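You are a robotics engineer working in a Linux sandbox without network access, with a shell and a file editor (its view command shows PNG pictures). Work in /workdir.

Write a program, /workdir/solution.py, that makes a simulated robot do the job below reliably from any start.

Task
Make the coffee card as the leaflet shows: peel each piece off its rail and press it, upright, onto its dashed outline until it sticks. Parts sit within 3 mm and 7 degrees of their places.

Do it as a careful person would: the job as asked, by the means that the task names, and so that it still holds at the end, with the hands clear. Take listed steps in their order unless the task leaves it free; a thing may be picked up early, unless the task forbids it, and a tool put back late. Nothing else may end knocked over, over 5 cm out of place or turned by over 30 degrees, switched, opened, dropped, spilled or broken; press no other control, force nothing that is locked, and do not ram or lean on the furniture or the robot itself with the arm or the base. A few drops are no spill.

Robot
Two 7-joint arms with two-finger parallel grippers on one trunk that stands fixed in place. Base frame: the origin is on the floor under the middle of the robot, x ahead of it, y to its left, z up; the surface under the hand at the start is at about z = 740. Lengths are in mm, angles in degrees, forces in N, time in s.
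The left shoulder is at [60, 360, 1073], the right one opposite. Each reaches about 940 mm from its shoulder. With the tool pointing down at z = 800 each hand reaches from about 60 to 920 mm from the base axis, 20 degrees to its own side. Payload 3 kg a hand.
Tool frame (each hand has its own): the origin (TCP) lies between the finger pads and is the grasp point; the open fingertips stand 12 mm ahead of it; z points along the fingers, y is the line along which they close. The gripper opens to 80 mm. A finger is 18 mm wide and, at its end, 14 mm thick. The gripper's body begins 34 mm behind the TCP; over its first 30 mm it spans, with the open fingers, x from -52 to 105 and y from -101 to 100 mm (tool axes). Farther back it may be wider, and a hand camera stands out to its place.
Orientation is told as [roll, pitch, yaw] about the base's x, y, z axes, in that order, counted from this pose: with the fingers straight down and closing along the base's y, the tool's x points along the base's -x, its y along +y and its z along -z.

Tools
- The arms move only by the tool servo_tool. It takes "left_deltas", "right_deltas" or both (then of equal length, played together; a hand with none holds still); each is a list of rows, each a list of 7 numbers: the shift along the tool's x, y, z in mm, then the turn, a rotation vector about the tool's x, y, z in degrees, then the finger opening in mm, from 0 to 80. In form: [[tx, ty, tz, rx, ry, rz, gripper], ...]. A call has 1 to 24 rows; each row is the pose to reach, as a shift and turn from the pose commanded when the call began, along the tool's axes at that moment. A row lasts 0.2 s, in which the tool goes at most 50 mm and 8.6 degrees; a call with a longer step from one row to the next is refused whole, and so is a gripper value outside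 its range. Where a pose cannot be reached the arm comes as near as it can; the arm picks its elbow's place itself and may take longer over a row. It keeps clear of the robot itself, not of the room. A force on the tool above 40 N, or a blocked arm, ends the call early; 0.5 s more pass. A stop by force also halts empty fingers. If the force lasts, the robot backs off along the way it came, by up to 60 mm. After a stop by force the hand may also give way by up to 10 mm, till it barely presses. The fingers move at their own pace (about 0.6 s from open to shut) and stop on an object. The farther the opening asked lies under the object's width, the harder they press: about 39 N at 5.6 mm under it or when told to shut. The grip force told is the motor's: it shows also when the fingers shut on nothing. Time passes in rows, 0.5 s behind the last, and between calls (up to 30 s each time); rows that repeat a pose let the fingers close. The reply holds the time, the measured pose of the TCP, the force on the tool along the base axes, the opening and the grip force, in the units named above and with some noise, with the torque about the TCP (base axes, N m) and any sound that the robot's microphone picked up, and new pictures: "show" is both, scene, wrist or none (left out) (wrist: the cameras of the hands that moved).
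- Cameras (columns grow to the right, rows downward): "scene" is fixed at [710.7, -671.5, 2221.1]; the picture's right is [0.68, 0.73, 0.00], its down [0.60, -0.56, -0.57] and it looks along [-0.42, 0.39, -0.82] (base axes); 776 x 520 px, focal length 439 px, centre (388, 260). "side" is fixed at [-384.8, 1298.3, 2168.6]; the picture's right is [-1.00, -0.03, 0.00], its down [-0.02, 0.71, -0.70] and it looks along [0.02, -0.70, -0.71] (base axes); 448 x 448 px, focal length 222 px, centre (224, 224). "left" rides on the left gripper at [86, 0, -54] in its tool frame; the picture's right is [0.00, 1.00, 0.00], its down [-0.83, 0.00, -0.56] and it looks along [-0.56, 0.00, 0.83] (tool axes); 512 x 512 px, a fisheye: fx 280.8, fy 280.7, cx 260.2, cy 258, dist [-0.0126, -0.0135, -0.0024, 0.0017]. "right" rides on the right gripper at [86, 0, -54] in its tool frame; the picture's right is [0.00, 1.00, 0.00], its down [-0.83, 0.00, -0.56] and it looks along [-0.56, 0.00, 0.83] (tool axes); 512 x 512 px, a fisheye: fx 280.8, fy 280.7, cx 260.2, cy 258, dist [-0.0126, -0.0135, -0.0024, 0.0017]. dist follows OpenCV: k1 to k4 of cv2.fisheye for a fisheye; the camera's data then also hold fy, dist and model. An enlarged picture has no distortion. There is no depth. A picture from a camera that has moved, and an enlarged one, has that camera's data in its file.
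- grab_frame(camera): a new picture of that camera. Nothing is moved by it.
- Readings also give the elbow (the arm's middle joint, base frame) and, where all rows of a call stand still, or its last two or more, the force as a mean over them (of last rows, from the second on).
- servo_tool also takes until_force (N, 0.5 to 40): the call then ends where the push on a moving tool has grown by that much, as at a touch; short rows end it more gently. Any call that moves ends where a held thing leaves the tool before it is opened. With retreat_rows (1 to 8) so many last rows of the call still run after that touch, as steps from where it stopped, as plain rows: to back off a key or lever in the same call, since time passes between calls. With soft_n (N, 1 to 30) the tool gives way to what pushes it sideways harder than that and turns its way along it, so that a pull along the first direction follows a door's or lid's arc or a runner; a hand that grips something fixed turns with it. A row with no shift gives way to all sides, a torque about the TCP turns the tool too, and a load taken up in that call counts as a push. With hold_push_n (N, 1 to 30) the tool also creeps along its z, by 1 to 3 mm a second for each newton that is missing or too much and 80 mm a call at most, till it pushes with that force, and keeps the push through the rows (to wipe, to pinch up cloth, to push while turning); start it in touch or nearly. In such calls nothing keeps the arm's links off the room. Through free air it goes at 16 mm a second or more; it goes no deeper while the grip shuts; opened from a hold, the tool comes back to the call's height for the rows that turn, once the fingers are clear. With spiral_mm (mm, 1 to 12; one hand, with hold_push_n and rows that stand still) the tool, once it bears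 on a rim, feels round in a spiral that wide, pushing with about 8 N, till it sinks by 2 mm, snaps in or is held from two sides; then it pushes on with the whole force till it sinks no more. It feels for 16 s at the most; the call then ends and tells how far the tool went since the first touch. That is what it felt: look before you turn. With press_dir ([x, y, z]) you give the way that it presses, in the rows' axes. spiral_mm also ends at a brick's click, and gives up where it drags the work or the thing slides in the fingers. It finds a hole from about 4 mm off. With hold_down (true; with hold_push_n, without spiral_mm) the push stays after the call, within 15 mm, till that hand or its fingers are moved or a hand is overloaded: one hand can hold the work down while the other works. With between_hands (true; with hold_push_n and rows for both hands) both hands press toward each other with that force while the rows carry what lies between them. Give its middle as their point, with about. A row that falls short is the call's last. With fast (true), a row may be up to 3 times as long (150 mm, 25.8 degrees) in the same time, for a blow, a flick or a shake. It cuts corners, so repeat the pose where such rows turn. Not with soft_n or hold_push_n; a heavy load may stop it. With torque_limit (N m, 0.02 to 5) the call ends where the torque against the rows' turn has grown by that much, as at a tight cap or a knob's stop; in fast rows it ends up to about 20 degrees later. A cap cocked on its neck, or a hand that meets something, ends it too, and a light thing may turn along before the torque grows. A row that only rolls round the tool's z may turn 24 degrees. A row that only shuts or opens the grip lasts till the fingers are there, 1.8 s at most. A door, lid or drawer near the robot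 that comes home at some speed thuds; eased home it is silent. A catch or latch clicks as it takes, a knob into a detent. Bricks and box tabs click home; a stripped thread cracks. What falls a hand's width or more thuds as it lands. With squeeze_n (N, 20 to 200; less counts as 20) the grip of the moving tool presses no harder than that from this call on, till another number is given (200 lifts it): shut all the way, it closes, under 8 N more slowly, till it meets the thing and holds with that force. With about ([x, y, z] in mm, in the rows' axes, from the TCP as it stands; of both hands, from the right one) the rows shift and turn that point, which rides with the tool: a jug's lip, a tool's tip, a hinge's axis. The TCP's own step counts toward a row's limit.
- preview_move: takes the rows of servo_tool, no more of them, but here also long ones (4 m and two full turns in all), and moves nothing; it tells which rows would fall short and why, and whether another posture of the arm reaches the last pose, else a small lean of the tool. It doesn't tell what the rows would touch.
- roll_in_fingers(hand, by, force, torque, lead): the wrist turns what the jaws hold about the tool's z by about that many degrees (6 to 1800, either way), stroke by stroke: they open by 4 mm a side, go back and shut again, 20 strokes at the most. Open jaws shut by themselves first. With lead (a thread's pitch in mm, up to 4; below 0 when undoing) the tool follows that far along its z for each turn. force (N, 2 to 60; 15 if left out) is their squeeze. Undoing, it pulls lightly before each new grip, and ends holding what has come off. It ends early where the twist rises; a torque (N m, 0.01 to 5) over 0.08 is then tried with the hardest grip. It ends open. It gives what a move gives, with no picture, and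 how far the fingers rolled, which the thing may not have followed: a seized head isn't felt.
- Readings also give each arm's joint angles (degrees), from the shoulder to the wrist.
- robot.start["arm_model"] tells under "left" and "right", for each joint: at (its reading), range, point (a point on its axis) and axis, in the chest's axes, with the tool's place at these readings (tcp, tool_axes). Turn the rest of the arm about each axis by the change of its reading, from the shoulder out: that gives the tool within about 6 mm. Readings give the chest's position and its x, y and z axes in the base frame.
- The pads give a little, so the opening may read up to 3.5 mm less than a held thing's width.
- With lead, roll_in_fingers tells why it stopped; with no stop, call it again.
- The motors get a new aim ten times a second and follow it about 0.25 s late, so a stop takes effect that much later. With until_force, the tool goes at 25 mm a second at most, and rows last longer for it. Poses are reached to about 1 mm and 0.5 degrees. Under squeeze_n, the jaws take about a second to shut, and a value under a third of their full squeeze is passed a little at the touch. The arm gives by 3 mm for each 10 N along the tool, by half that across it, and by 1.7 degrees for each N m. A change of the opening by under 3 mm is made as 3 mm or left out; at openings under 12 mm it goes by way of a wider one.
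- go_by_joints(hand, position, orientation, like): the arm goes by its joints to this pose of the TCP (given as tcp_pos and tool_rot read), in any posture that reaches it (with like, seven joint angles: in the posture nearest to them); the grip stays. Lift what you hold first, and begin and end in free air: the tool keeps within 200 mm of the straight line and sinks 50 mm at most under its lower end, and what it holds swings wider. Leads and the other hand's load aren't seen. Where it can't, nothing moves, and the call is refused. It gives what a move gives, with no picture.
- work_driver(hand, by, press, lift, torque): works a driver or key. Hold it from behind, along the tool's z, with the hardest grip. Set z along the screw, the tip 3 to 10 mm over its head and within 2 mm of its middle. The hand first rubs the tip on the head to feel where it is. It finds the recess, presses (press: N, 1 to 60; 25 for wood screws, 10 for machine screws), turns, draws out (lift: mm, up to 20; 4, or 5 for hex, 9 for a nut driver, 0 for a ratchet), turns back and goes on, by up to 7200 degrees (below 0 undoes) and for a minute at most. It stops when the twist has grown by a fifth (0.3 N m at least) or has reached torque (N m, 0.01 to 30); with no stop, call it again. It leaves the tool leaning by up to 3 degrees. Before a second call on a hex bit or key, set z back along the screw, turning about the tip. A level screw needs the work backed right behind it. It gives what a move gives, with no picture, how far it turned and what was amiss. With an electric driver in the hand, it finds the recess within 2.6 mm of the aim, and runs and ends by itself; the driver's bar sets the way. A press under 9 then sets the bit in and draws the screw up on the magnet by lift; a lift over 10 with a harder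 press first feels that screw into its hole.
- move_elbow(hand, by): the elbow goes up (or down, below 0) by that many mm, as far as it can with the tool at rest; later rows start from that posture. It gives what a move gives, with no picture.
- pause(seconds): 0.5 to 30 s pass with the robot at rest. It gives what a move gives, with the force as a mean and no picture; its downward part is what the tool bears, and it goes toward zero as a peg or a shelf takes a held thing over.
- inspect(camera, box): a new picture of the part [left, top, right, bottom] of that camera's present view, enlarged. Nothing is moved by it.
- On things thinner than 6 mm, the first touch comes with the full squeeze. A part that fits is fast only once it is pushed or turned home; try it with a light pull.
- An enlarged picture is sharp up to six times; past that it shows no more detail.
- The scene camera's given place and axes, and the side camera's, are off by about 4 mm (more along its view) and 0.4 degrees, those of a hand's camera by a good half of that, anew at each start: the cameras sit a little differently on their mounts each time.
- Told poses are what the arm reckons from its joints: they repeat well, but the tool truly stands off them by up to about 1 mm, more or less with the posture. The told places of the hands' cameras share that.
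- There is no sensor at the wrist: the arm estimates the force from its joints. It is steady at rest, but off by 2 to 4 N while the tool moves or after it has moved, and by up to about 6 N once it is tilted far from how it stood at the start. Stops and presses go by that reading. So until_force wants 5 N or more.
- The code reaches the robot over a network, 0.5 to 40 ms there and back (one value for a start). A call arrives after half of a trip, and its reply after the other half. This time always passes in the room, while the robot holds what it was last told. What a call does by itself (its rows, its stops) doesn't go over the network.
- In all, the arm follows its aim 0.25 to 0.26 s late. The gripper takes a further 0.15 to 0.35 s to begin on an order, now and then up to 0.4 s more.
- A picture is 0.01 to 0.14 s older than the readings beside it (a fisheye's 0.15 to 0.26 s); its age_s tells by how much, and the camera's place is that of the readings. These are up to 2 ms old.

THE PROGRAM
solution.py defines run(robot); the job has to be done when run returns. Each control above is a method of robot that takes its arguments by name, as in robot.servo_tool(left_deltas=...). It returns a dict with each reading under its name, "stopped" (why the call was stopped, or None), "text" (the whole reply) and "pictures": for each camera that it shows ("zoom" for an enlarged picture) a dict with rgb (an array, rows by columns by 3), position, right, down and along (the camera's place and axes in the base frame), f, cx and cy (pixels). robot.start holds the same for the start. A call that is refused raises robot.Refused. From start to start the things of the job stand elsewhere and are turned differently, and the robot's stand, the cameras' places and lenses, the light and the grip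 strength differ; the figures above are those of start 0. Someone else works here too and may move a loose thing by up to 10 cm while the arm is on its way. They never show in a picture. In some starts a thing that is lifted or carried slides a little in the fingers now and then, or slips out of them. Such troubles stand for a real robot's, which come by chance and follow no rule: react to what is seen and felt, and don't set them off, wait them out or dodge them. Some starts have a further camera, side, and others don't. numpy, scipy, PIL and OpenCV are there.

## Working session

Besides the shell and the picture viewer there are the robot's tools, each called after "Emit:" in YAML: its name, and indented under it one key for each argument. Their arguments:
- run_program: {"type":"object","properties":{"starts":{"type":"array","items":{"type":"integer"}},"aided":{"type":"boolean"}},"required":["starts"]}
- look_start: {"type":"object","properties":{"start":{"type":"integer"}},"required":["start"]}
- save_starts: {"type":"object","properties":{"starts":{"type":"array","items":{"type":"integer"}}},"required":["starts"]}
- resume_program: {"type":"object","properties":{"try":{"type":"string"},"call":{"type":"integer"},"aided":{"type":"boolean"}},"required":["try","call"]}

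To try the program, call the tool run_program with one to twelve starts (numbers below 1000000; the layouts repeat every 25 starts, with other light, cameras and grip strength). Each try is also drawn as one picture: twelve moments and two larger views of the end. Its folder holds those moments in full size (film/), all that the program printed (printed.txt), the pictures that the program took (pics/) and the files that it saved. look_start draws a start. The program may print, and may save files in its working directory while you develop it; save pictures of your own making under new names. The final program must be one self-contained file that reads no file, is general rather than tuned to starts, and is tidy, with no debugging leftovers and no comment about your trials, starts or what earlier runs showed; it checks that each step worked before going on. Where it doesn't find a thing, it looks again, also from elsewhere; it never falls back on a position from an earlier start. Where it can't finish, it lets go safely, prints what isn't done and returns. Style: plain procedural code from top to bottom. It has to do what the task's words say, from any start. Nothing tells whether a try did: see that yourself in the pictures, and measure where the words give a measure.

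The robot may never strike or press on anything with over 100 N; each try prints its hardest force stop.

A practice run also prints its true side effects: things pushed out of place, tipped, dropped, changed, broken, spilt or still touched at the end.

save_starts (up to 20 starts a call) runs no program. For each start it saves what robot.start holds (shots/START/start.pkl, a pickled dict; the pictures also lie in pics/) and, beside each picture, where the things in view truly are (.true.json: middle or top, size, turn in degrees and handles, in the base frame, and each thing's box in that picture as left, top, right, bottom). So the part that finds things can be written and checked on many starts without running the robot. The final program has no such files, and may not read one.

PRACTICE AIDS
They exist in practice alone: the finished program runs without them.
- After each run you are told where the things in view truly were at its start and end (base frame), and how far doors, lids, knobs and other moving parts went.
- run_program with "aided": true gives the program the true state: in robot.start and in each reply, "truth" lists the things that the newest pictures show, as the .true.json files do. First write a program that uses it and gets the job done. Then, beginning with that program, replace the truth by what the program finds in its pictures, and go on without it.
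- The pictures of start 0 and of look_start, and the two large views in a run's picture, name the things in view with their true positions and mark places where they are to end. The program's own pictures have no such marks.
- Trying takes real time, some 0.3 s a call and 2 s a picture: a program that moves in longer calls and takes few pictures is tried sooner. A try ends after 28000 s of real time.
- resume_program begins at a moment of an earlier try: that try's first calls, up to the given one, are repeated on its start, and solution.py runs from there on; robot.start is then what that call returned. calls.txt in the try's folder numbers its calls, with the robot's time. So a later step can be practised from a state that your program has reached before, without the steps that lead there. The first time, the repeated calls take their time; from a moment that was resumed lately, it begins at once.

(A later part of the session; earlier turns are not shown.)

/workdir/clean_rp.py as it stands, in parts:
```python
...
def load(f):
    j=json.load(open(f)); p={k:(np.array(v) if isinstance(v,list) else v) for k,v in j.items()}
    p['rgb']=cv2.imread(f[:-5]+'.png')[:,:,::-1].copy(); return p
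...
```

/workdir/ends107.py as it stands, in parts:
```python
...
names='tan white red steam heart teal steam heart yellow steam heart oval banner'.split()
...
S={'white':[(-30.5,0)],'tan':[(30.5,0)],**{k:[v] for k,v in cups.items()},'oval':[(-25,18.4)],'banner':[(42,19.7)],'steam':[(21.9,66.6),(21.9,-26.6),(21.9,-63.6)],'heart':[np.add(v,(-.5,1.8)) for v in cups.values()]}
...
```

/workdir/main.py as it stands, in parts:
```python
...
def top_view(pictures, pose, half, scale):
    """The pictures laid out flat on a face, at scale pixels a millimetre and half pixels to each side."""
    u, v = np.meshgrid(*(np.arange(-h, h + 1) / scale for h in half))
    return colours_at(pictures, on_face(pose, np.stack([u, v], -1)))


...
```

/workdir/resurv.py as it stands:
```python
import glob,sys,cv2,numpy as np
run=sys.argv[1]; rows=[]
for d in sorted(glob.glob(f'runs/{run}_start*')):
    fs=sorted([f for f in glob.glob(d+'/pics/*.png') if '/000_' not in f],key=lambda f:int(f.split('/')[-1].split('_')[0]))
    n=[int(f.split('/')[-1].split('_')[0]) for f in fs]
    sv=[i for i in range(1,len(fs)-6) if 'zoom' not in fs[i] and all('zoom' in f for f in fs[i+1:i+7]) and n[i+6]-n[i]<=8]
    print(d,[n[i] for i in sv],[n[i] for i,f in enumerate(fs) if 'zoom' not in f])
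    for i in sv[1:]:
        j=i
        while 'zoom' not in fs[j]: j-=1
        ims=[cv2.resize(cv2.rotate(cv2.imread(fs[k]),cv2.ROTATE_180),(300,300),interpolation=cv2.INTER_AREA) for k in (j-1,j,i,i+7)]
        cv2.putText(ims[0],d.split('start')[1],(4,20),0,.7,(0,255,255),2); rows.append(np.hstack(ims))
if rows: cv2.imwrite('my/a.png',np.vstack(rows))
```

Emit:
run_program:
  starts: [63,64,65,66,67,69,70,71,73,74,75,82]

```text
start 63: the program ran to its end; ended at 1079 s after 870 calls; force stops 0; side effects: none; picture: runs/111_start63/film.png
truly, at the start (base frame, mm): tan ribbed panel middle [680.0, 285.0, 760.0], turned -90.0 degrees; white lower panel middle [585.0, 285.0, 760.0], turned -90.0 degrees; red cup cutout middle [595.0, -165.0, 761.0], turned -90.0 degrees; steam cutout middle [680.0, -166.0, 761.0], turned -90.0 degrees; teal cup cutout middle [595.0, -220.0, 761.0], turned -90.0 degrees; steam cutout middle [680.0, -221.0, 761.0], turned -90.0 degrees; yellow cup cutout middle [595.0, -110.0, 761.0], turned -90.0 degrees; steam cutout middle [680.0, -111.0, 761.0], turned -90.0 degrees; oval coffee label middle [770.0, 330.0, 761.0], turned -90.0 degrees; pink greeting banner middle [770.0, 240.0, 761.0], turned -90.0 degrees; large brown card middle [680.0, 60.0, 751.0], turned -90.0 degrees; green project board middle [680.0, 60.0, 749.0], turned -90.0 degrees
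truly, at the end (base frame, mm): tan ribbed panel middle [711.0, 61.0, 753.0], turned -90.0 degrees; white lower panel middle [650.0, 60.0, 753.0], turned -90.0 degrees; red cup cutout middle [655.0, 125.0, 755.0], turned -90.0 degrees; steam cutout middle [702.0, 35.0, 755.0], turned -89.0 degrees; small heart cutout middle [655.0, 34.0, 758.0], turned -90.0 degrees; teal cup cutout middle [656.0, 32.0, 755.0], turned -90.0 degrees; steam cutout middle [702.0, -3.0, 755.0], turned -89.0 degrees; small heart cutout middle [655.0, -3.0, 758.0], turned -90.0 degrees; yellow cup cutout middle [656.0, -5.0, 755.0], turned -90.0 degrees; steam cutout middle [702.0, 127.0, 755.0], turned -90.0 degrees; small heart cutout middle [655.0, 127.0, 758.0], turned -88.0 degrees; oval coffee label middle [656.0, 80.0, 755.0], turned -90.0 degrees; pink greeting banner middle [723.0, 80.0, 755.0], turned -90.0 degrees

start 64: the program ran to its end; ended at 1187 s after 903 calls; force stops 0; side effects: none; picture: runs/111_start64/film.png
truly, at the start (base frame, mm): tan ribbed panel middle [730.0, 285.0, 760.0], turned -90.0 degrees; white lower panel middle [635.0, 285.0, 760.0], turned -90.0 degrees; red cup cutout middle [645.0, -165.0, 761.0], turned -90.0 degrees; steam cutout middle [730.0, -166.0, 761.0], turned -90.0 degrees; teal cup cutout middle [645.0, -220.0, 761.0], turned -90.0 degrees; steam cutout middle [730.0, -221.0, 761.0], turned -90.0 degrees; small heart cutout middle [810.0, -220.0, 761.0], turned -90.0 degrees; yellow cup cutout middle [645.0, -110.0, 761.0], turned -90.0 degrees; steam cutout middle [730.0, -111.0, 761.0], turned -90.0 degrees; oval coffee label middle [820.0, 330.0, 761.0], turned -90.0 degrees; pink greeting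 banner middle [820.0, 240.0, 761.0], turned -90.0 degrees; green project board middle [730.0, 60.0, 749.0], turned -90.0 degrees; large brown card middle [730.0, 60.0, 751.0], turned -90.0 degrees
truly, at the end (base frame, mm): tan ribbed panel middle [760.0, 60.0, 753.0], turned -90.0 degrees; white lower panel middle [699.0, 59.0, 753.0], turned -90.0 degrees; red cup cutout middle [704.0, 125.0, 755.0], turned -90.0 degrees; steam cutout middle [751.0, 33.0, 755.0], turned -89.0 degrees; small heart cutout middle [703.0, 33.0, 758.0], turned -89.0 degrees; teal cup cutout middle [704.0, 32.0, 755.0], turned -90.0 degrees; steam cutout middle [752.0, -4.0, 755.0], turned -89.0 degrees; small heart cutout middle [704.0, -4.0, 758.0], turned -89.0 degrees; yellow cup cutout middle [705.0, -5.0, 755.0], turned -90.0 degrees; steam cutout middle [751.0, 126.0, 755.0], turned -89.0 degrees; oval coffee label middle [705.0, 77.0, 755.0], turned -90.0 degrees; pink greeting banner middle [771.0, 80.0, 755.0], turned -90.0 degrees

start 65: the program ran to its end; ended at 1163 s after 901 calls; force stops 0; side effects: none; picture: runs/111_start65/film.png
truly, at the start (base frame, mm): tan ribbed panel middle [730.0, 285.0, 760.0], turned -90.0 degrees; white lower panel middle [635.0, 285.0, 760.0], turned -90.0 degrees; red cup cutout middle [645.0, -165.0, 761.0], turned -90.0 degrees; steam cutout middle [730.0, -165.0, 761.0], turned -90.0 degrees; teal cup cutout middle [645.0, -220.0, 761.0], turned -90.0 degrees; steam cutout middle [730.0, -220.0, 761.0], turned -90.0 degrees; yellow cup cutout middle [645.0, -110.0, 761.0], turned -90.0 degrees; steam cutout middle [730.0, -110.0, 761.0], turned -90.0 degrees; oval coffee label middle [820.0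, 330.0, 761.0], turned -90.0 degrees; pink greeting banner middle [820.0, 240.0, 761.0], turned -90.0 degrees; large brown card middle [730.0, 60.0, 751.0], turned -90.0 degrees; green project board middle [730.0, 60.0, 749.0], turned -90.0 degrees
truly, at the end (base frame, mm): tan ribbed panel middle [759.0, 60.0, 753.0], turned -91.0 degrees; white lower panel middle [699.0, 61.0, 753.0], turned -91.0 degrees; red cup cutout middle [705.0, 126.0, 755.0], turned -91.0 degrees; steam cutout middle [750.0, 34.0, 755.0], turned -91.0 degrees; small heart cutout middle [704.0, 35.0, 758.0], turned -91.0 degrees; teal cup cutout middle [704.0, 33.0, 755.0], turned -91.0 degrees; steam cutout middle [750.0, -3.0, 755.0], turned -91.0 degrees; small heart cutout middle [703.0, -3.0, 758.0], turned -89.0 degrees; yellow cup cutout middle [703.0, -5.0, 755.0], turned -91.0 degrees; steam cutout middle [750.0, 127.0, 755.0], turned -91.0 degrees; small heart cutout middle [705.0, 129.0, 758.0], turned -93.0 degrees; oval coffee label middle [705.0, 80.0, 755.0], turned -91.0 degrees; pink greeting banner middle [772.0, 80.0, 755.0], turned -90.0 degrees

start 66: the program ran to its end; ended at 1092 s after 861 calls; force stops 0; side effects: none; picture: runs/111_start66/film.png
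truly, at the start (base frame, mm): tan ribbed panel middle [680.0, 335.0, 760.0], turned -90.0 degrees; white lower panel middle [585.0, 335.0, 760.0], turned -90.0 degrees; red cup cutout middle [595.0, -115.0, 761.0], turned -90.0 degrees; steam cutout middle [680.0, -116.0, 761.0], turned -90.0 degrees; teal cup cutout middle [595.0, -170.0, 761.0], turned -90.0 degrees; steam cutout middle [680.0, -171.0, 761.0], turned -90.0 degrees; yellow cup cutout middle [595.0, -60.0, 761.0], turned -90.0 degrees; steam cutout middle [680.0, -61.0, 761.0], turned -90.0 degrees; oval coffee label middle [770.0, 380.0, 761.0], turned -90.0 degrees; pink greeting banner middle [770.0, 290.0, 761.0], turned -90.0 degrees; large brown card middle [680.0, 110.0, 751.0], turned -90.0 degrees; green project board middle [680.0, 110.0, 749.0], turned -90.0 degrees
truly, at the end (base frame, mm): tan ribbed panel middle [711.0, 111.0, 753.0], turned -91.0 degrees; white lower panel middle [651.0, 111.0, 753.0], turned -90.0 degrees; red cup cutout middle [657.0, 176.0, 755.0], turned -90.0 degrees; steam cutout middle [702.0, 84.0, 755.0], turned -90.0 degrees; small heart cutout middle [656.0, 84.0, 758.0], turned -90.0 degrees; teal cup cutout middle [656.0, 83.0, 755.0], turned -91.0 degrees; steam cutout middle [702.0, 47.0, 755.0], turned -90.0 degrees; small heart cutout middle [656.0, 48.0, 758.0], turned -90.0 degrees; yellow cup cutout middle [656.0, 46.0, 755.0], turned -91.0 degrees; steam cutout middle [703.0, 178.0, 755.0], turned -90.0 degrees; small heart cutout middle [656.0, 179.0, 758.0], turned -88.0 degrees; oval coffee label middle [656.0, 130.0, 755.0], turned -90.0 degrees; pink greeting banner middle [723.0, 131.0, 755.0], turned -90.0 degrees; stamped yellow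 t-shirt middle [531.0, -830.0, 742.0], its own corners (two of the hem, then the upper outer ends) [[300.0, -663.0, 742.0], [300.0, -996.0, 742.0], [646.0, -1082.0, 743.0], [646.0, -578.0, 743.0]], the middle of its top edge [734.0, -830.0, 742.0], 100% lying open

start 67: the program ran to its end; ended at 1020 s after 826 calls; force stops 0; side effects: none; picture: runs/111_start67/film.png
truly, at the start (base frame, mm): tan ribbed panel middle [680.0, 335.0, 760.0], turned -90.0 degrees; white lower panel middle [585.0, 335.0, 760.0], turned -90.0 degrees; red cup cutout middle [595.0, -115.0, 761.0], turned -90.0 degrees; steam cutout middle [680.0, -116.0, 761.0], turned -90.0 degrees; small heart cutout middle [760.0, -115.0, 761.0], turned -90.0 degrees; teal cup cutout middle [595.0, -170.0, 761.0], turned -90.0 degrees; steam cutout middle [680.0, -171.0, 761.0], turned -90.0 degrees; small heart cutout middle [760.0, -170.0, 761.0], turned -90.0 degrees; yellow cup cutout middle [595.0, -60.0, 761.0], turned -90.0 degrees; steam cutout middle [680.0, -61.0, 761.0], turned -90.0 degrees; small heart cutout middle [760.0, -60.0, 761.0], turned -90.0 degrees; oval coffee label middle [770.0, 380.0, 761.0], turned -90.0 degrees; pink greeting banner middle [770.0, 290.0, 761.0], turned -90.0 degrees; large brown card middle [680.0, 110.0, 751.0], turned -90.0 degrees; green project board middle [680.0, 110.0, 749.0], turned -90.0 degrees
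truly, at the end (base frame, mm): tan ribbed panel middle [710.0, 112.0, 753.0], turned -90.0 degrees; white lower panel middle [648.0, 112.0, 753.0], turned -90.0 degrees; red cup cutout middle [655.0, 177.0, 755.0], turned -91.0 degrees; steam cutout middle [700.0, 85.0, 755.0], turned -90.0 degrees; small heart cutout middle [653.0, 86.0, 758.0], turned -91.0 degrees; teal cup cutout middle [654.0, 84.0, 755.0], turned -91.0 degrees; steam cutout middle [701.0, 48.0, 755.0], turned -90.0 degrees; small heart cutout middle [654.0, 49.0, 758.0], turned -90.0 degrees; yellow cup cutout middle [654.0, 48.0, 755.0], turned -91.0 degrees; steam cutout middle [701.0, 178.0, 755.0], turned -90.0 degrees; small heart cutout middle [655.0, 180.0, 758.0], turned -91.0 degrees; oval coffee label middle [653.0, 131.0, 755.0], turned -90.0 degrees; pink greeting banner middle [721.0, 131.0, 755.0], turned -91.0 degrees; stamped yellow t-shirt middle [532.0, -830.0, 742.0], its own corners (two of the hem, then the upper outer ends) [[300.0, -663.0, 742.0], [300.0, -996.0, 742.0], [646.0, -1082.0, 743.0], [646.0, -577.0, 743.0]], the middle of its top edge [734.0, -830.0, 742.0], 100% lying open

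start 69: the program ran to its end; ended at 1051 s after 828 calls; force stops 0; side effects: none; picture: runs/111_start69/film.png
truly, at the start (base frame, mm): tan ribbed panel middle [680.0, 235.0, 760.0], turned -90.0 degrees; white lower panel middle [585.0, 235.0, 760.0], turned -90.0 degrees; red cup cutout middle [595.0, -215.0, 761.0], turned -90.0 degrees; steam cutout middle [680.0, -216.0, 761.0], turned -90.0 degrees; teal cup cutout middle [595.0, -270.0, 761.0], turned -90.0 degrees; steam cutout middle [680.0, -271.0, 761.0], turned -90.0 degrees; yellow cup cutout middle [595.0, -160.0, 761.0], turned -90.0 degrees; steam cutout middle [680.0, -161.0, 761.0], turned -90.0 degrees; oval coffee label middle [770.0, 280.0, 761.0], turned -90.0 degrees; pink greeting banner middle [770.0, 190.0, 761.0], turned -90.0 degrees; large brown card middle [680.0, 10.0, 751.0], turned -90.0 degrees; green project board middle [680.0, 10.0, 749.0], turned -90.0 degrees
truly, at the end (base frame, mm): tan ribbed panel middle [709.0, 11.0, 753.0], turned -90.0 degrees; white lower panel middle [648.0, 12.0, 753.0], turned -90.0 degrees; red cup cutout middle [653.0, 77.0, 755.0], turned -90.0 degrees; steam cutout middle [699.0, -15.0, 755.0], turned -90.0 degrees; small heart cutout middle [653.0, -15.0, 758.0], turned -89.0 degrees; teal cup cutout middle [653.0, -16.0, 755.0], turned -90.0 degrees; steam cutout middle [700.0, -52.0, 755.0], turned -90.0 degrees; small heart cutout middle [652.0, -52.0, 758.0], turned -90.0 degrees; yellow cup cutout middle [653.0, -53.0, 755.0], turned -90.0 degrees; steam cutout middle [700.0, 78.0, 755.0], turned -90.0 degrees; small heart cutout middle [653.0, 78.0, 758.0], turned -91.0 degrees; oval coffee label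 middle [653.0, 30.0, 755.0], turned -90.0 degrees; pink greeting banner middle [721.0, 30.0, 755.0], turned -91.0 degrees

start 70: the program ran to its end; ended at 1131 s after 882 calls; force stops 0; side effects: none; picture: runs/111_start70/film.png
truly, at the start (base frame, mm): tan ribbed panel middle [680.0, 285.0, 760.0], turned -90.0 degrees; white lower panel middle [585.0, 285.0, 760.0], turned -90.0 degrees; red cup cutout middle [595.0, -165.0, 761.0], turned -90.0 degrees; steam cutout middle [680.0, -166.0, 761.0], turned -90.0 degrees; small heart cutout middle [760.0, -165.0, 761.0], turned -90.0 degrees; teal cup cutout middle [595.0, -220.0, 761.0], turned -90.0 degrees; steam cutout middle [680.0, -221.0, 761.0], turned -90.0 degrees; small heart cutout middle [760.0, -220.0, 761.0], turned -90.0 degrees; yellow cup cutout middle [595.0, -110.0, 761.0], turned -90.0 degrees; steam cutout middle [680.0, -111.0, 761.0], turned -90.0 degrees; small heart cutout middle [760.0, -110.0, 761.0], turned -90.0 degrees; oval coffee label middle [770.0, 330.0, 761.0], turned -90.0 degrees; pink greeting banner middle [770.0, 240.0, 761.0], turned -90.0 degrees; large brown card middle [680.0, 60.0, 751.0], turned -90.0 degrees; green project board middle [680.0, 60.0, 749.0], turned -90.0 degrees
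truly, at the end (base frame, mm): tan ribbed panel middle [710.0, 62.0, 753.0], turned -90.0 degrees; white lower panel middle [649.0, 61.0, 753.0], turned -91.0 degrees; red cup cutout middle [656.0, 127.0, 755.0], turned -91.0 degrees; steam cutout middle [702.0, 35.0, 755.0], turned -90.0 degrees; small heart cutout middle [655.0, 34.0, 758.0], turned -91.0 degrees; teal cup cutout middle [655.0, 33.0, 755.0], turned -91.0 degrees; steam cutout middle [701.0, -2.0, 755.0], turned -90.0 degrees; small heart cutout middle [655.0, -3.0, 758.0], turned -90.0 degrees; yellow cup cutout middle [655.0, -5.0, 755.0], turned -91.0 degrees; steam cutout middle [702.0, 128.0, 755.0], turned -91.0 degrees; small heart cutout middle [656.0, 128.0, 758.0], turned -92.0 degrees; oval coffee label middle [655.0, 80.0, 755.0], turned -91.0 degrees; pink greeting banner middle [722.0, 81.0, 755.0], turned -91.0 degrees

start 71: the program ran to its end; ended at 1058 s after 828 calls; force stops 0; side effects: none; picture: runs/111_start71/film.png
truly, at the start (base frame, mm): tan ribbed panel middle [680.0, 285.0, 760.0], turned -90.0 degrees; white lower panel middle [585.0, 285.0, 760.0], turned -90.0 degrees; red cup cutout middle [595.0, -165.0, 761.0], turned -90.0 degrees; steam cutout middle [680.0, -166.0, 761.0], turned -90.0 degrees; small heart cutout middle [760.0, -165.0, 761.0], turned -90.0 degrees; teal cup cutout middle [595.0, -220.0, 761.0], turned -90.0 degrees; steam cutout middle [680.0, -221.0, 761.0], turned -90.0 degrees; small heart cutout middle [760.0, -220.0, 761.0], turned -90.0 degrees; yellow cup cutout middle [595.0, -110.0, 761.0], turned -90.0 degrees; steam cutout middle [680.0, -111.0, 761.0], turned -90.0 degrees; small heart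 cutout middle [760.0, -110.0, 761.0], turned -90.0 degrees; oval coffee label middle [770.0, 330.0, 761.0], turned -90.0 degrees; pink greeting banner middle [770.0, 240.0, 761.0], turned -90.0 degrees; large brown card middle [680.0, 60.0, 751.0], turned -90.0 degrees; green project board middle [680.0, 60.0, 749.0], turned -90.0 degrees
truly, at the end (base frame, mm): tan ribbed panel middle [708.0, 60.0, 753.0], turned -90.0 degrees; white lower panel middle [647.0, 60.0, 753.0], turned -90.0 degrees; red cup cutout middle [652.0, 126.0, 755.0], turned -90.0 degrees; steam cutout middle [698.0, 33.0, 755.0], turned -89.0 degrees; small heart cutout middle [652.0, 34.0, 758.0], turned -90.0 degrees; teal cup cutout middle [653.0, 32.0, 755.0], turned -90.0 degrees; steam cutout middle [698.0, -4.0, 755.0], turned -90.0 degrees; small heart cutout middle [653.0, -4.0, 758.0], turned -89.0 degrees; yellow cup cutout middle [653.0, -5.0, 755.0], turned -90.0 degrees; steam cutout middle [698.0, 126.0, 755.0], turned -90.0 degrees; small heart cutout middle [652.0, 127.0, 758.0], turned -90.0 degrees; oval coffee label middle [653.0, 78.0, 755.0], turned -90.0 degrees; pink greeting banner middle [719.0, 79.0, 755.0], turned -89.0 degrees

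start 73: the program ran to its end; ended at 1083 s after 859 calls; force stops 0; side effects: none; picture: runs/111_start73/film.png
truly, at the start (base frame, mm): tan ribbed panel middle [730.0, 235.0, 760.0], turned -90.0 degrees; white lower panel middle [635.0, 235.0, 760.0], turned -90.0 degrees; red cup cutout middle [645.0, -215.0, 761.0], turned -90.0 degrees; steam cutout middle [730.0, -215.0, 761.0], turned -90.0 degrees; teal cup cutout middle [645.0, -270.0, 761.0], turned -90.0 degrees; steam cutout middle [730.0, -270.0, 761.0], turned -90.0 degrees; yellow cup cutout middle [645.0, -160.0, 761.0], turned -90.0 degrees; steam cutout middle [730.0, -160.0, 761.0], turned -90.0 degrees; oval coffee label middle [820.0, 280.0, 761.0], turned -90.0 degrees; pink greeting banner middle [820.0, 190.0, 761.0], turned -90.0 degrees; large brown card middle [730.0, 10.0, 751.0], turned -90.0 degrees; green project board middle [730.0, 10.0, 749.0], turned -90.0 degrees
truly, at the end (base frame, mm): tan ribbed panel middle [760.0, 11.0, 753.0], turned -90.0 degrees; white lower panel middle [698.0, 10.0, 753.0], turned -90.0 degrees; red cup cutout middle [703.0, 75.0, 755.0], turned -90.0 degrees; steam cutout middle [750.0, -16.0, 755.0], turned -89.0 degrees; small heart cutout middle [702.0, -15.0, 758.0], turned -88.0 degrees; teal cup cutout middle [703.0, -17.0, 755.0], turned -90.0 degrees; steam cutout middle [751.0, -53.0, 755.0], turned -89.0 degrees; small heart cutout middle [704.0, -52.0, 758.0], turned -88.0 degrees; yellow cup cutout middle [704.0, -54.0, 755.0], turned -90.0 degrees; steam cutout middle [750.0, 77.0, 755.0], turned -90.0 degrees; oval coffee label middle [704.0, 30.0, 755.0], turned -90.0 degrees; pink greeting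 banner middle [771.0, 30.0, 755.0], turned -90.0 degrees

start 74: the program ran to its end; ended at 1011 s after 838 calls; force stops 0; side effects: none; picture: runs/111_start74/film.png
truly, at the start (base frame, mm): tan ribbed panel middle [680.0, 385.0, 760.0], turned -90.0 degrees; white lower panel middle [585.0, 385.0, 760.0], turned -90.0 degrees; red cup cutout middle [595.0, -65.0, 761.0], turned -90.0 degrees; steam cutout middle [680.0, -66.0, 761.0], turned -90.0 degrees; teal cup cutout middle [595.0, -120.0, 761.0], turned -90.0 degrees; steam cutout middle [680.0, -121.0, 761.0], turned -90.0 degrees; yellow cup cutout middle [595.0, -10.0, 761.0], turned -90.0 degrees; steam cutout middle [680.0, -11.0, 761.0], turned -90.0 degrees; oval coffee label middle [770.0, 430.0, 761.0], turned -90.0 degrees; pink greeting banner middle [770.0, 340.0, 761.0], turned -90.0 degrees; large brown card middle [680.0, 160.0, 751.0], turned -90.0 degrees; green project board middle [680.0, 160.0, 749.0], turned -90.0 degrees
truly, at the end (base frame, mm): tan ribbed panel middle [709.0, 162.0, 753.0], turned -90.0 degrees; white lower panel middle [649.0, 162.0, 753.0], turned -90.0 degrees; red cup cutout middle [654.0, 227.0, 755.0], turned -90.0 degrees; steam cutout middle [701.0, 135.0, 755.0], turned -90.0 degrees; small heart cutout middle [654.0, 135.0, 758.0], turned -91.0 degrees; teal cup cutout middle [654.0, 134.0, 755.0], turned -90.0 degrees; steam cutout middle [700.0, 98.0, 755.0], turned -90.0 degrees; small heart cutout middle [653.0, 98.0, 758.0], turned -91.0 degrees; yellow cup cutout middle [654.0, 97.0, 755.0], turned -90.0 degrees; steam cutout middle [700.0, 228.0, 755.0], turned -91.0 degrees; small heart cutout middle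 [654.0, 229.0, 758.0], turned -90.0 degrees; oval coffee label middle [655.0, 181.0, 755.0], turned -90.0 degrees; pink greeting banner middle [721.0, 181.0, 755.0], turned -90.0 degrees; stamped yellow t-shirt middle [532.0, -780.0, 742.0], its own corners (two of the hem, then the upper outer ends) [[300.0, -613.0, 742.0], [300.0, -946.0, 742.0], [646.0, -1032.0, 743.0], [646.0, -527.0, 743.0]], the middle of its top edge [734.0, -780.0, 742.0], 100% lying open

start 75: the program ran to its end; ended at 1069 s after 840 calls; force stops 0; side effects: none; picture: runs/111_start75/film.png
truly, at the start (base frame, mm): tan ribbed panel middle [680.0, 285.0, 760.0], turned -90.0 degrees; white lower panel middle [585.0, 285.0, 760.0], turned -90.0 degrees; red cup cutout middle [595.0, -165.0, 761.0], turned -90.0 degrees; steam cutout middle [680.0, -166.0, 761.0], turned -90.0 degrees; small heart cutout middle [760.0, -165.0, 761.0], turned -90.0 degrees; teal cup cutout middle [595.0, -220.0, 761.0], turned -90.0 degrees; steam cutout middle [680.0, -221.0, 761.0], turned -90.0 degrees; small heart cutout middle [760.0, -220.0, 761.0], turned -90.0 degrees; yellow cup cutout middle [595.0, -110.0, 761.0], turned -90.0 degrees; steam cutout middle [680.0, -111.0, 761.0], turned -90.0 degrees; small heart cutout middle [760.0, -110.0, 761.0], turned -90.0 degrees; oval coffee label middle [770.0, 330.0, 761.0], turned -90.0 degrees; pink greeting banner middle [770.0, 240.0, 761.0], turned -90.0 degrees; large brown card middle [680.0, 60.0, 751.0], turned -90.0 degrees; green project board middle [680.0, 60.0, 749.0], turned -90.0 degrees
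truly, at the end (base frame, mm): tan ribbed panel middle [709.0, 60.0, 753.0], turned -89.0 degrees; white lower panel middle [649.0, 59.0, 753.0], turned -89.0 degrees; red cup cutout middle [653.0, 125.0, 755.0], turned -89.0 degrees; steam cutout middle [701.0, 33.0, 755.0], turned -89.0 degrees; small heart cutout middle [655.0, 34.0, 758.0], turned -87.0 degrees; teal cup cutout middle [655.0, 32.0, 755.0], turned -89.0 degrees; steam cutout middle [702.0, -4.0, 755.0], turned -89.0 degrees; small heart cutout middle [655.0, -4.0, 758.0], turned -90.0 degrees; yellow cup cutout middle [655.0, -6.0, 755.0], turned -90.0 degrees; steam cutout middle [699.0, 126.0, 755.0], turned -89.0 degrees; small heart cutout middle [653.0, 127.0, 758.0], turned -91.0 degrees; oval coffee label middle [654.0, 77.0, 755.0], turned -89.0 degrees; pink greeting banner middle [721.0, 80.0, 755.0], turned -89.0 degrees

start 82: the program ran to its end; ended at 1074 s after 851 calls; force stops 0; side effects: none; picture: runs/111_start82/film.png
truly, at the start (base frame, mm): tan ribbed panel middle [730.0, 385.0, 760.0], turned -90.0 degrees; white lower panel middle [635.0, 385.0, 760.0], turned -90.0 degrees; red cup cutout middle [645.0, -65.0, 761.0], turned -90.0 degrees; steam cutout middle [730.0, -65.0, 761.0], turned -90.0 degrees; teal cup cutout middle [645.0, -120.0, 761.0], turned -90.0 degrees; steam cutout middle [730.0, -120.0, 761.0], turned -90.0 degrees; yellow cup cutout middle [645.0, -10.0, 761.0], turned -90.0 degrees; steam cutout middle [730.0, -10.0, 761.0], turned -90.0 degrees; small heart cutout middle [810.0, -10.0, 761.0], turned -90.0 degrees; oval coffee label middle [820.0, 430.0, 761.0], turned -90.0 degrees; pink greeting banner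 middle [820.0, 340.0, 761.0], turned -90.0 degrees; large brown card middle [730.0, 160.0, 751.0], turned -90.0 degrees; green project board middle [730.0, 160.0, 749.0], turned -90.0 degrees
truly, at the end (base frame, mm): tan ribbed panel middle [757.0, 162.0, 753.0], turned -90.0 degrees; white lower panel middle [697.0, 161.0, 753.0], turned -90.0 degrees; red cup cutout middle [702.0, 227.0, 755.0], turned -90.0 degrees; steam cutout middle [748.0, 135.0, 755.0], turned -90.0 degrees; small heart cutout middle [701.0, 135.0, 758.0], turned -89.0 degrees; teal cup cutout middle [702.0, 134.0, 755.0], turned -90.0 degrees; steam cutout middle [748.0, 98.0, 755.0], turned -89.0 degrees; small heart cutout middle [701.0, 229.0, 758.0], turned -91.0 degrees; yellow cup cutout middle [702.0, 96.0, 755.0], turned -90.0 degrees; steam cutout middle [748.0, 228.0, 755.0], turned -90.0 degrees; small heart cutout middle [702.0, 99.0, 758.0], turned -89.0 degrees; oval coffee label middle [702.0, 180.0, 755.0], turned -89.0 degrees; pink greeting banner middle [769.0, 181.0, 755.0], turned -90.0 degrees; stamped yellow t-shirt middle [582.0, -780.0, 742.0], its own corners (two of the hem, then the upper outer ends) [[350.0, -613.0, 742.0], [350.0, -946.0, 742.0], [696.0, -1032.0, 743.0], [696.0, -527.0, 743.0]], the middle of its top edge [784.0, -780.0, 742.0], 100% lying open
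```

```bash
cd /workdir && cp -r src src_111 && cp solution.py solution_111.py && cat > ends111.py <<'E'
from ends107 import *
N=(np.nan,)*3
D={
63:[(711,61,-90),(650,60,-90),(655,125,-90),(702,35,-89),(655,34,-90),(656,32,-90),(702,-3,-89),(655,-3,-90),(656,-5,-90),(702,127,-90),(655,127,-88),(656,80,-90),(723,80,-90)],
64:[(760,60,-90),(699,59,-90),(704,125,-90),(751,33,-89),(703,33,-89),(704,32,-90),(752,-4,-89),(704,-4,-89),(705,-5,-90),(751,126,-89),N,(705,77,-90),(771,80,-90)],
65:[(759,60,-91),(699,61,-91),(705,126,-91),(750,34,-91),(704,35,-91),(704,33,-91),(750,-3,-91),(703,-3,-89),(703,-5,-91),(750,127,-91),(705,129,-93),(705,80,-91),(772,80,-90)],
66:[(711,111,-91),(651,111,-90),(657,176,-90),(702,84,-90),(656,84,-90),(656,83,-91),(702,47,-90),(656,48,-90),(656,46,-91),(703,178,-90),(656,179,-88),(656,130,-90),(723,131,-90)],
67:[(710,112,-90),(648,112,-90),(655,177,-91),(700,85,-90),(653,86,-91),(654,84,-91),(701,48,-90),(654,49,-90),(654,48,-91),(701,178,-90),(655,180,-91),(653,131,-90),(721,131,-91)],
69:[(709,11,-90),(648,12,-90),(653,77,-90),(699,-15,-90),(653,-15,-89),(653,-16,-90),(700,-52,-90),(652,-52,-90),(653,-53,-90),(700,78,-90),(653,78,-91),(653,30,-90),(721,30,-91)],
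70:[(710,62,-90),(649,61,-91),(656,127,-91),(702,35,-90),(655,34,-91),(655,33,-91),(701,-2,-90),(655,-3,-90),(655,-5,-91),(702,128,-91),(656,128,-92),(655,80,-91),(722,81,-91)],
71:[(708,60,-90),(647,60,-90),(652,126,-90),(698,33,-89),(652,34,-90),(653,32,-90),(698,-4,-90),(653,-4,-89),(653,-5,-90),(698,126,-90),(652,127,-90),(653,78,-90),(719,79,-89)],
73:[(760,11,-90),(698,10,-90),(703,75,-90),(750,-16,-89),(702,-15,-88),(703,-17,-90),(751,-53,-89),(704,-52,-88),(704,-54,-90),(750,77,-90),N,(704,30,-90),(771,30,-90)],
74:[(709,162,-90),(649,162,-90),(654,227,-90),(701,135,-90),(654,135,-91),(654,134,-90),(700,98,-90),(653,98,-91),(654,97,-90),(700,228,-91),(654,229,-90),(655,181,-90),(721,181,-90)],
75:[(709,60,-89),(649,59,-89),(653,125,-89),(701,33,-89),(655,34,-87),(655,32,-89),(702,-4,-89),(655,-4,-90),(655,-6,-90),(699,126,-89),(653,127,-91),(654,77,-89),(721,80,-89)],
82:[(757,162,-90),(697,161,-90),(702,227,-90),(748,135,-90),(701,135,-89),(702,134,-90),(748,98,-89),(701,229,-91),(702,96,-90),(748,228,-90),(702,99,-89),(702,180,-89),(769,181,-90)]}
if __name__=='__main__':
  for s,r in D.items():
    r=np.array(r,float); c=r[:2,:2].mean(0)
    e=[min(np.linalg.norm(p[:2]-c-q) for q in S[n]) for n,p in zip(names,r)]
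    print(s,'worst %.1f mm (%s)'%(np.nanmax(e),names[int(np.nanargmax(e))]),'turn',np.nanmax(np.abs(r[:,2]+90)))
E
python3 ends111.py; python3 endview.py 111; python3 resurv.py 111; cp my/a.png my/b.png; ls runs/111_start64/film
python3 - <<'E'
import cv2,glob,numpy as np
rows=[]
for s in (64,73):
    d=f'/workdir/runs/111_start{s}'
    fs=sorted(glob.glob(d+'/pics/*_zoom.png'),key=lambda f:int(f.split('/')[-1].split('_')[0]))
    film=cv2.imread(d+'/film.png')[600:]
    rows.append(np.hstack([cv2.resize(cv2.imread(fs[-3]),(300,300)),cv2.resize(film,(960,300),interpolation=cv2.INTER_AREA)]))
cv2.imwrite('/workdir/my/a.png',np.vstack(rows))
E
```

```text
63 worst 1.2 mm (oval) turn 2.0
64 worst 1.1 mm (heart) turn 1.0
65 worst 2.2 mm (heart) turn 3.0
66 worst 1.2 mm (heart) turn 2.0
67 worst 1.9 mm (heart) turn 1.0
69 worst 1.4 mm (steam) turn 1.0
70 worst 2.0 mm (heart) turn 2.0
71 worst 1.5 mm (steam) turn 1.0
73 worst 1.6 mm (heart) turn 2.0
74 worst 1.2 mm (heart) turn 1.0
75 worst 1.9 mm (steam) turn 3.0
82 worst 0.9 mm (steam) turn 1.0
63 zooms 84 wide 4 whi [ 0.2 -0.1  0.1] (0.77 0.80) tan [-0.8  0.  -0. ] (0.77 0.80)
64 zooms 86 wide 3 whi [ 0.1  0.5 -0.3] (0.80 0.78) tan [ 0.3  0.4 -0.1] (0.80 0.87)
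65 zooms 94 wide 4 whi [ 0.6  0.7 -0.1] (0.75 0.71) tan [ 1.  -0.5 -0.2] (0.74 0.77)
66 zooms 84 wide 3 whi [-0.3  0.3  0.4] (0.78 0.74) tan [-0.7 -0.6 -0.4] (0.76 0.88)
67 zooms 84 wide 4 whi [-0.1 -0.3  0.3] (0.77 0.67) tan [ 0.4  0.1 -0.1] (0.74 0.90)
69 zooms 84 wide 3 whi [-0.1 -0.2 -0.1] (0.82 0.72) tan [ 0.  -0.5 -0. ] (0.82 0.85)
70 zooms 91 wide 4 whi [ 0.1 -0.  -0.3] (0.82 0.66) tan [-0.  -0.1  0.1] (0.74 0.92)
71 zooms 84 wide 4 whi [-0.1 -0.1  0.1] (0.80 0.71) tan [ 0.2 -0.6  0.1] (0.81 0.83)
73 zooms 85 wide 3 whi [-0.  -0.3  0.2] (0.81 0.69) tan [-0.  -0.6 -0.1] (0.74 0.81)
74 zooms 84 wide 4 whi [-0.1  0.8  0. ] (0.86 0.75) tan [ 0.4  0.2 -0. ] (0.77 0.91)
75 zooms 84 wide 3 whi [-0.   0.1  0.4] (0.77 0.67) tan [ 0.6 -0.3  0.3] (0.77 0.88)
82 zooms 86 wide 3 whi [-0.1  0.1  0.4] (0.77 0.74) tan [-0.6 -0.6  0.1] (0.75 0.92)
runs/111_start63 [8] [1, 2, 5, 8]
runs/111_start64 [6] [1, 2, 6]
runs/111_start65 [6, 403] [1, 2, 6, 403]
runs/111_start66 [6] [1, 2, 6]
runs/111_start67 [8] [1, 2, 6, 8]
runs/111_start69 [6] [1, 2, 6]
runs/111_start70 [6, 415] [1, 2, 6, 415]
runs/111_start71 [8] [1, 2, 6, 8]
runs/111_start73 [5] [1, 2, 5]
runs/111_start74 [8] [1, 2, 6, 8]
runs/111_start75 [6] [1, 2, 6]
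runs/111_start82 [6] [1, 2, 6]
00_0s.png
01_51s.png
02_96s.png
03_140s.png
04_196s.png
05_272s.png
06_420s.png
07_576s.png
08_712s.png
09_833s.png
10_1025s.png
11_1187s.png
```

View /workdir/my/a.png

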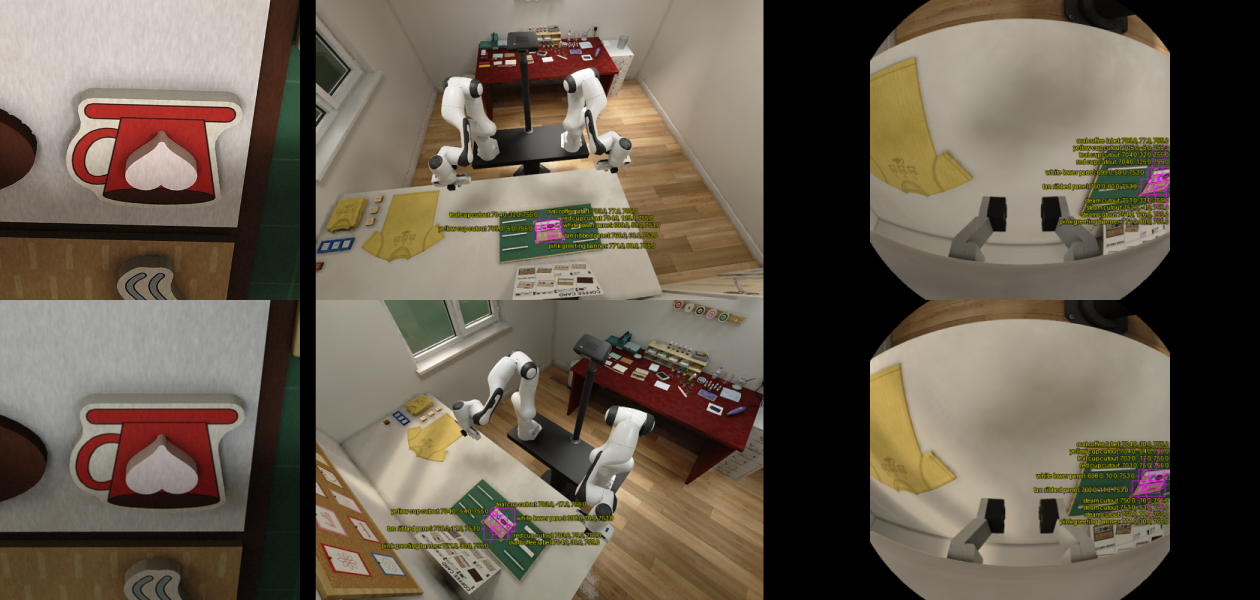

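```bash
cd /workdir && python3 - <<'E'
from clean_rp import *
ims=[]
for s,c in ((64,(729.5,59.5)),(73,(729,10.5))):
    d=f'runs/111_start{s}'
    last=sorted(glob.glob(d+'/film/*.png'))[-1]; im=cv2.imread(last)
    js=glob.glob(d+'/pics/000_scene.json')
    print(im.shape,js)
    p=load(js[0]); k=im.shape[1]/p['rgb'].shape[1]; p['rgb']=cv2.resize(im,p['rgb'].shape[1::-1])
    v,_=top_view([p],np.r_[c,756,-90],(300,180),2.5); ims.append(v[::-1,:600].clip(0,255).astype('uint8'))
cv2.imwrite('my/a.png',np.vstack([np.hstack(ims),cv2.imread('my/b.png')]))
E
```

```text
(400, 640, 3) ['runs/111_start64/pics/000_scene.json']
(400, 640, 3) ['runs/111_start73/pics/000_scene.json']
```

View /workdir/my/a.png

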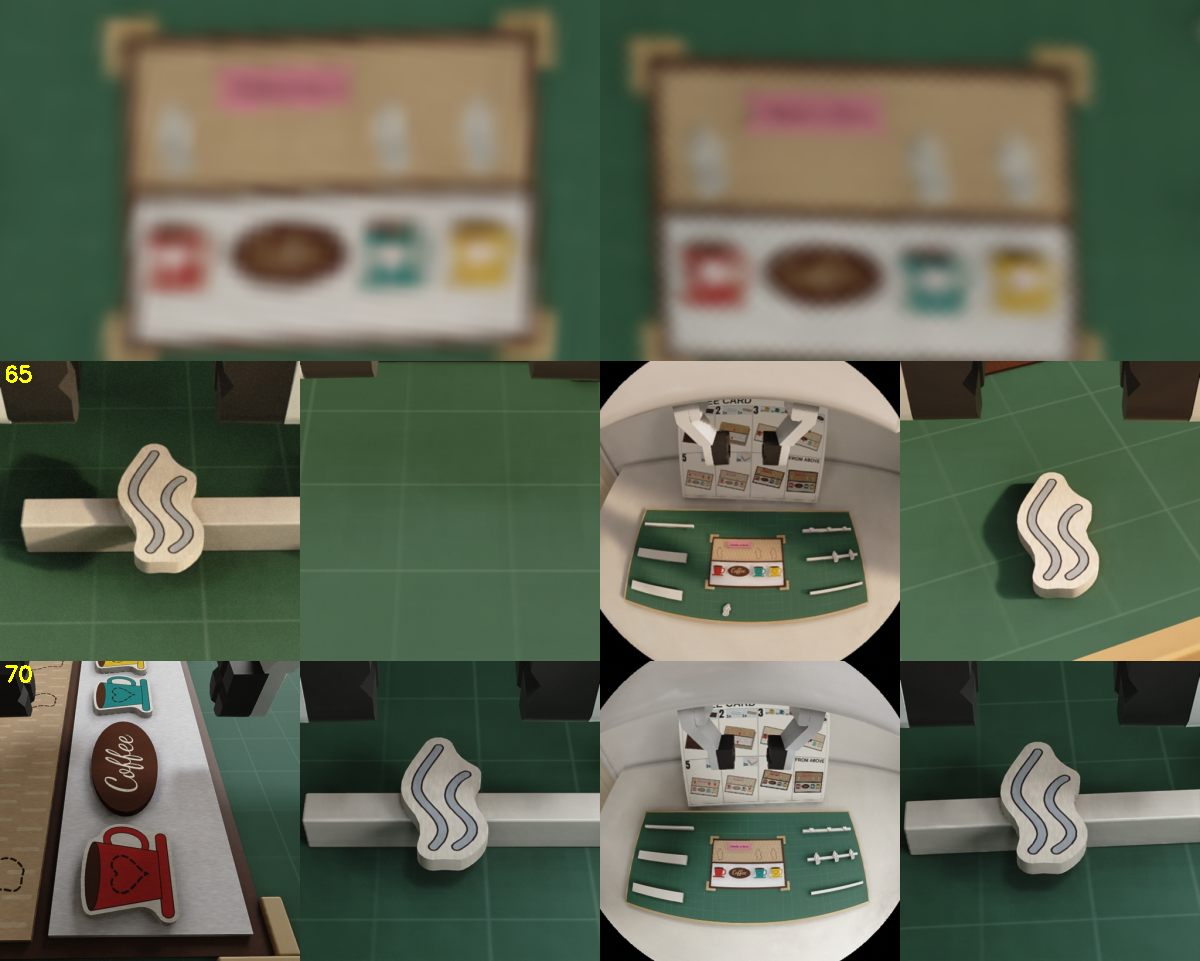

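```bash
cd /workdir && cmp solution.py runs/111_start82/solution.py && echo same; grep -n "open(\|truth\|pickle\|development\|imwrite" solution.py; cat runs/111_start*/printed.txt | wc -c; wc -l solution.py
```

```text
same
0
1027 solution.py
```

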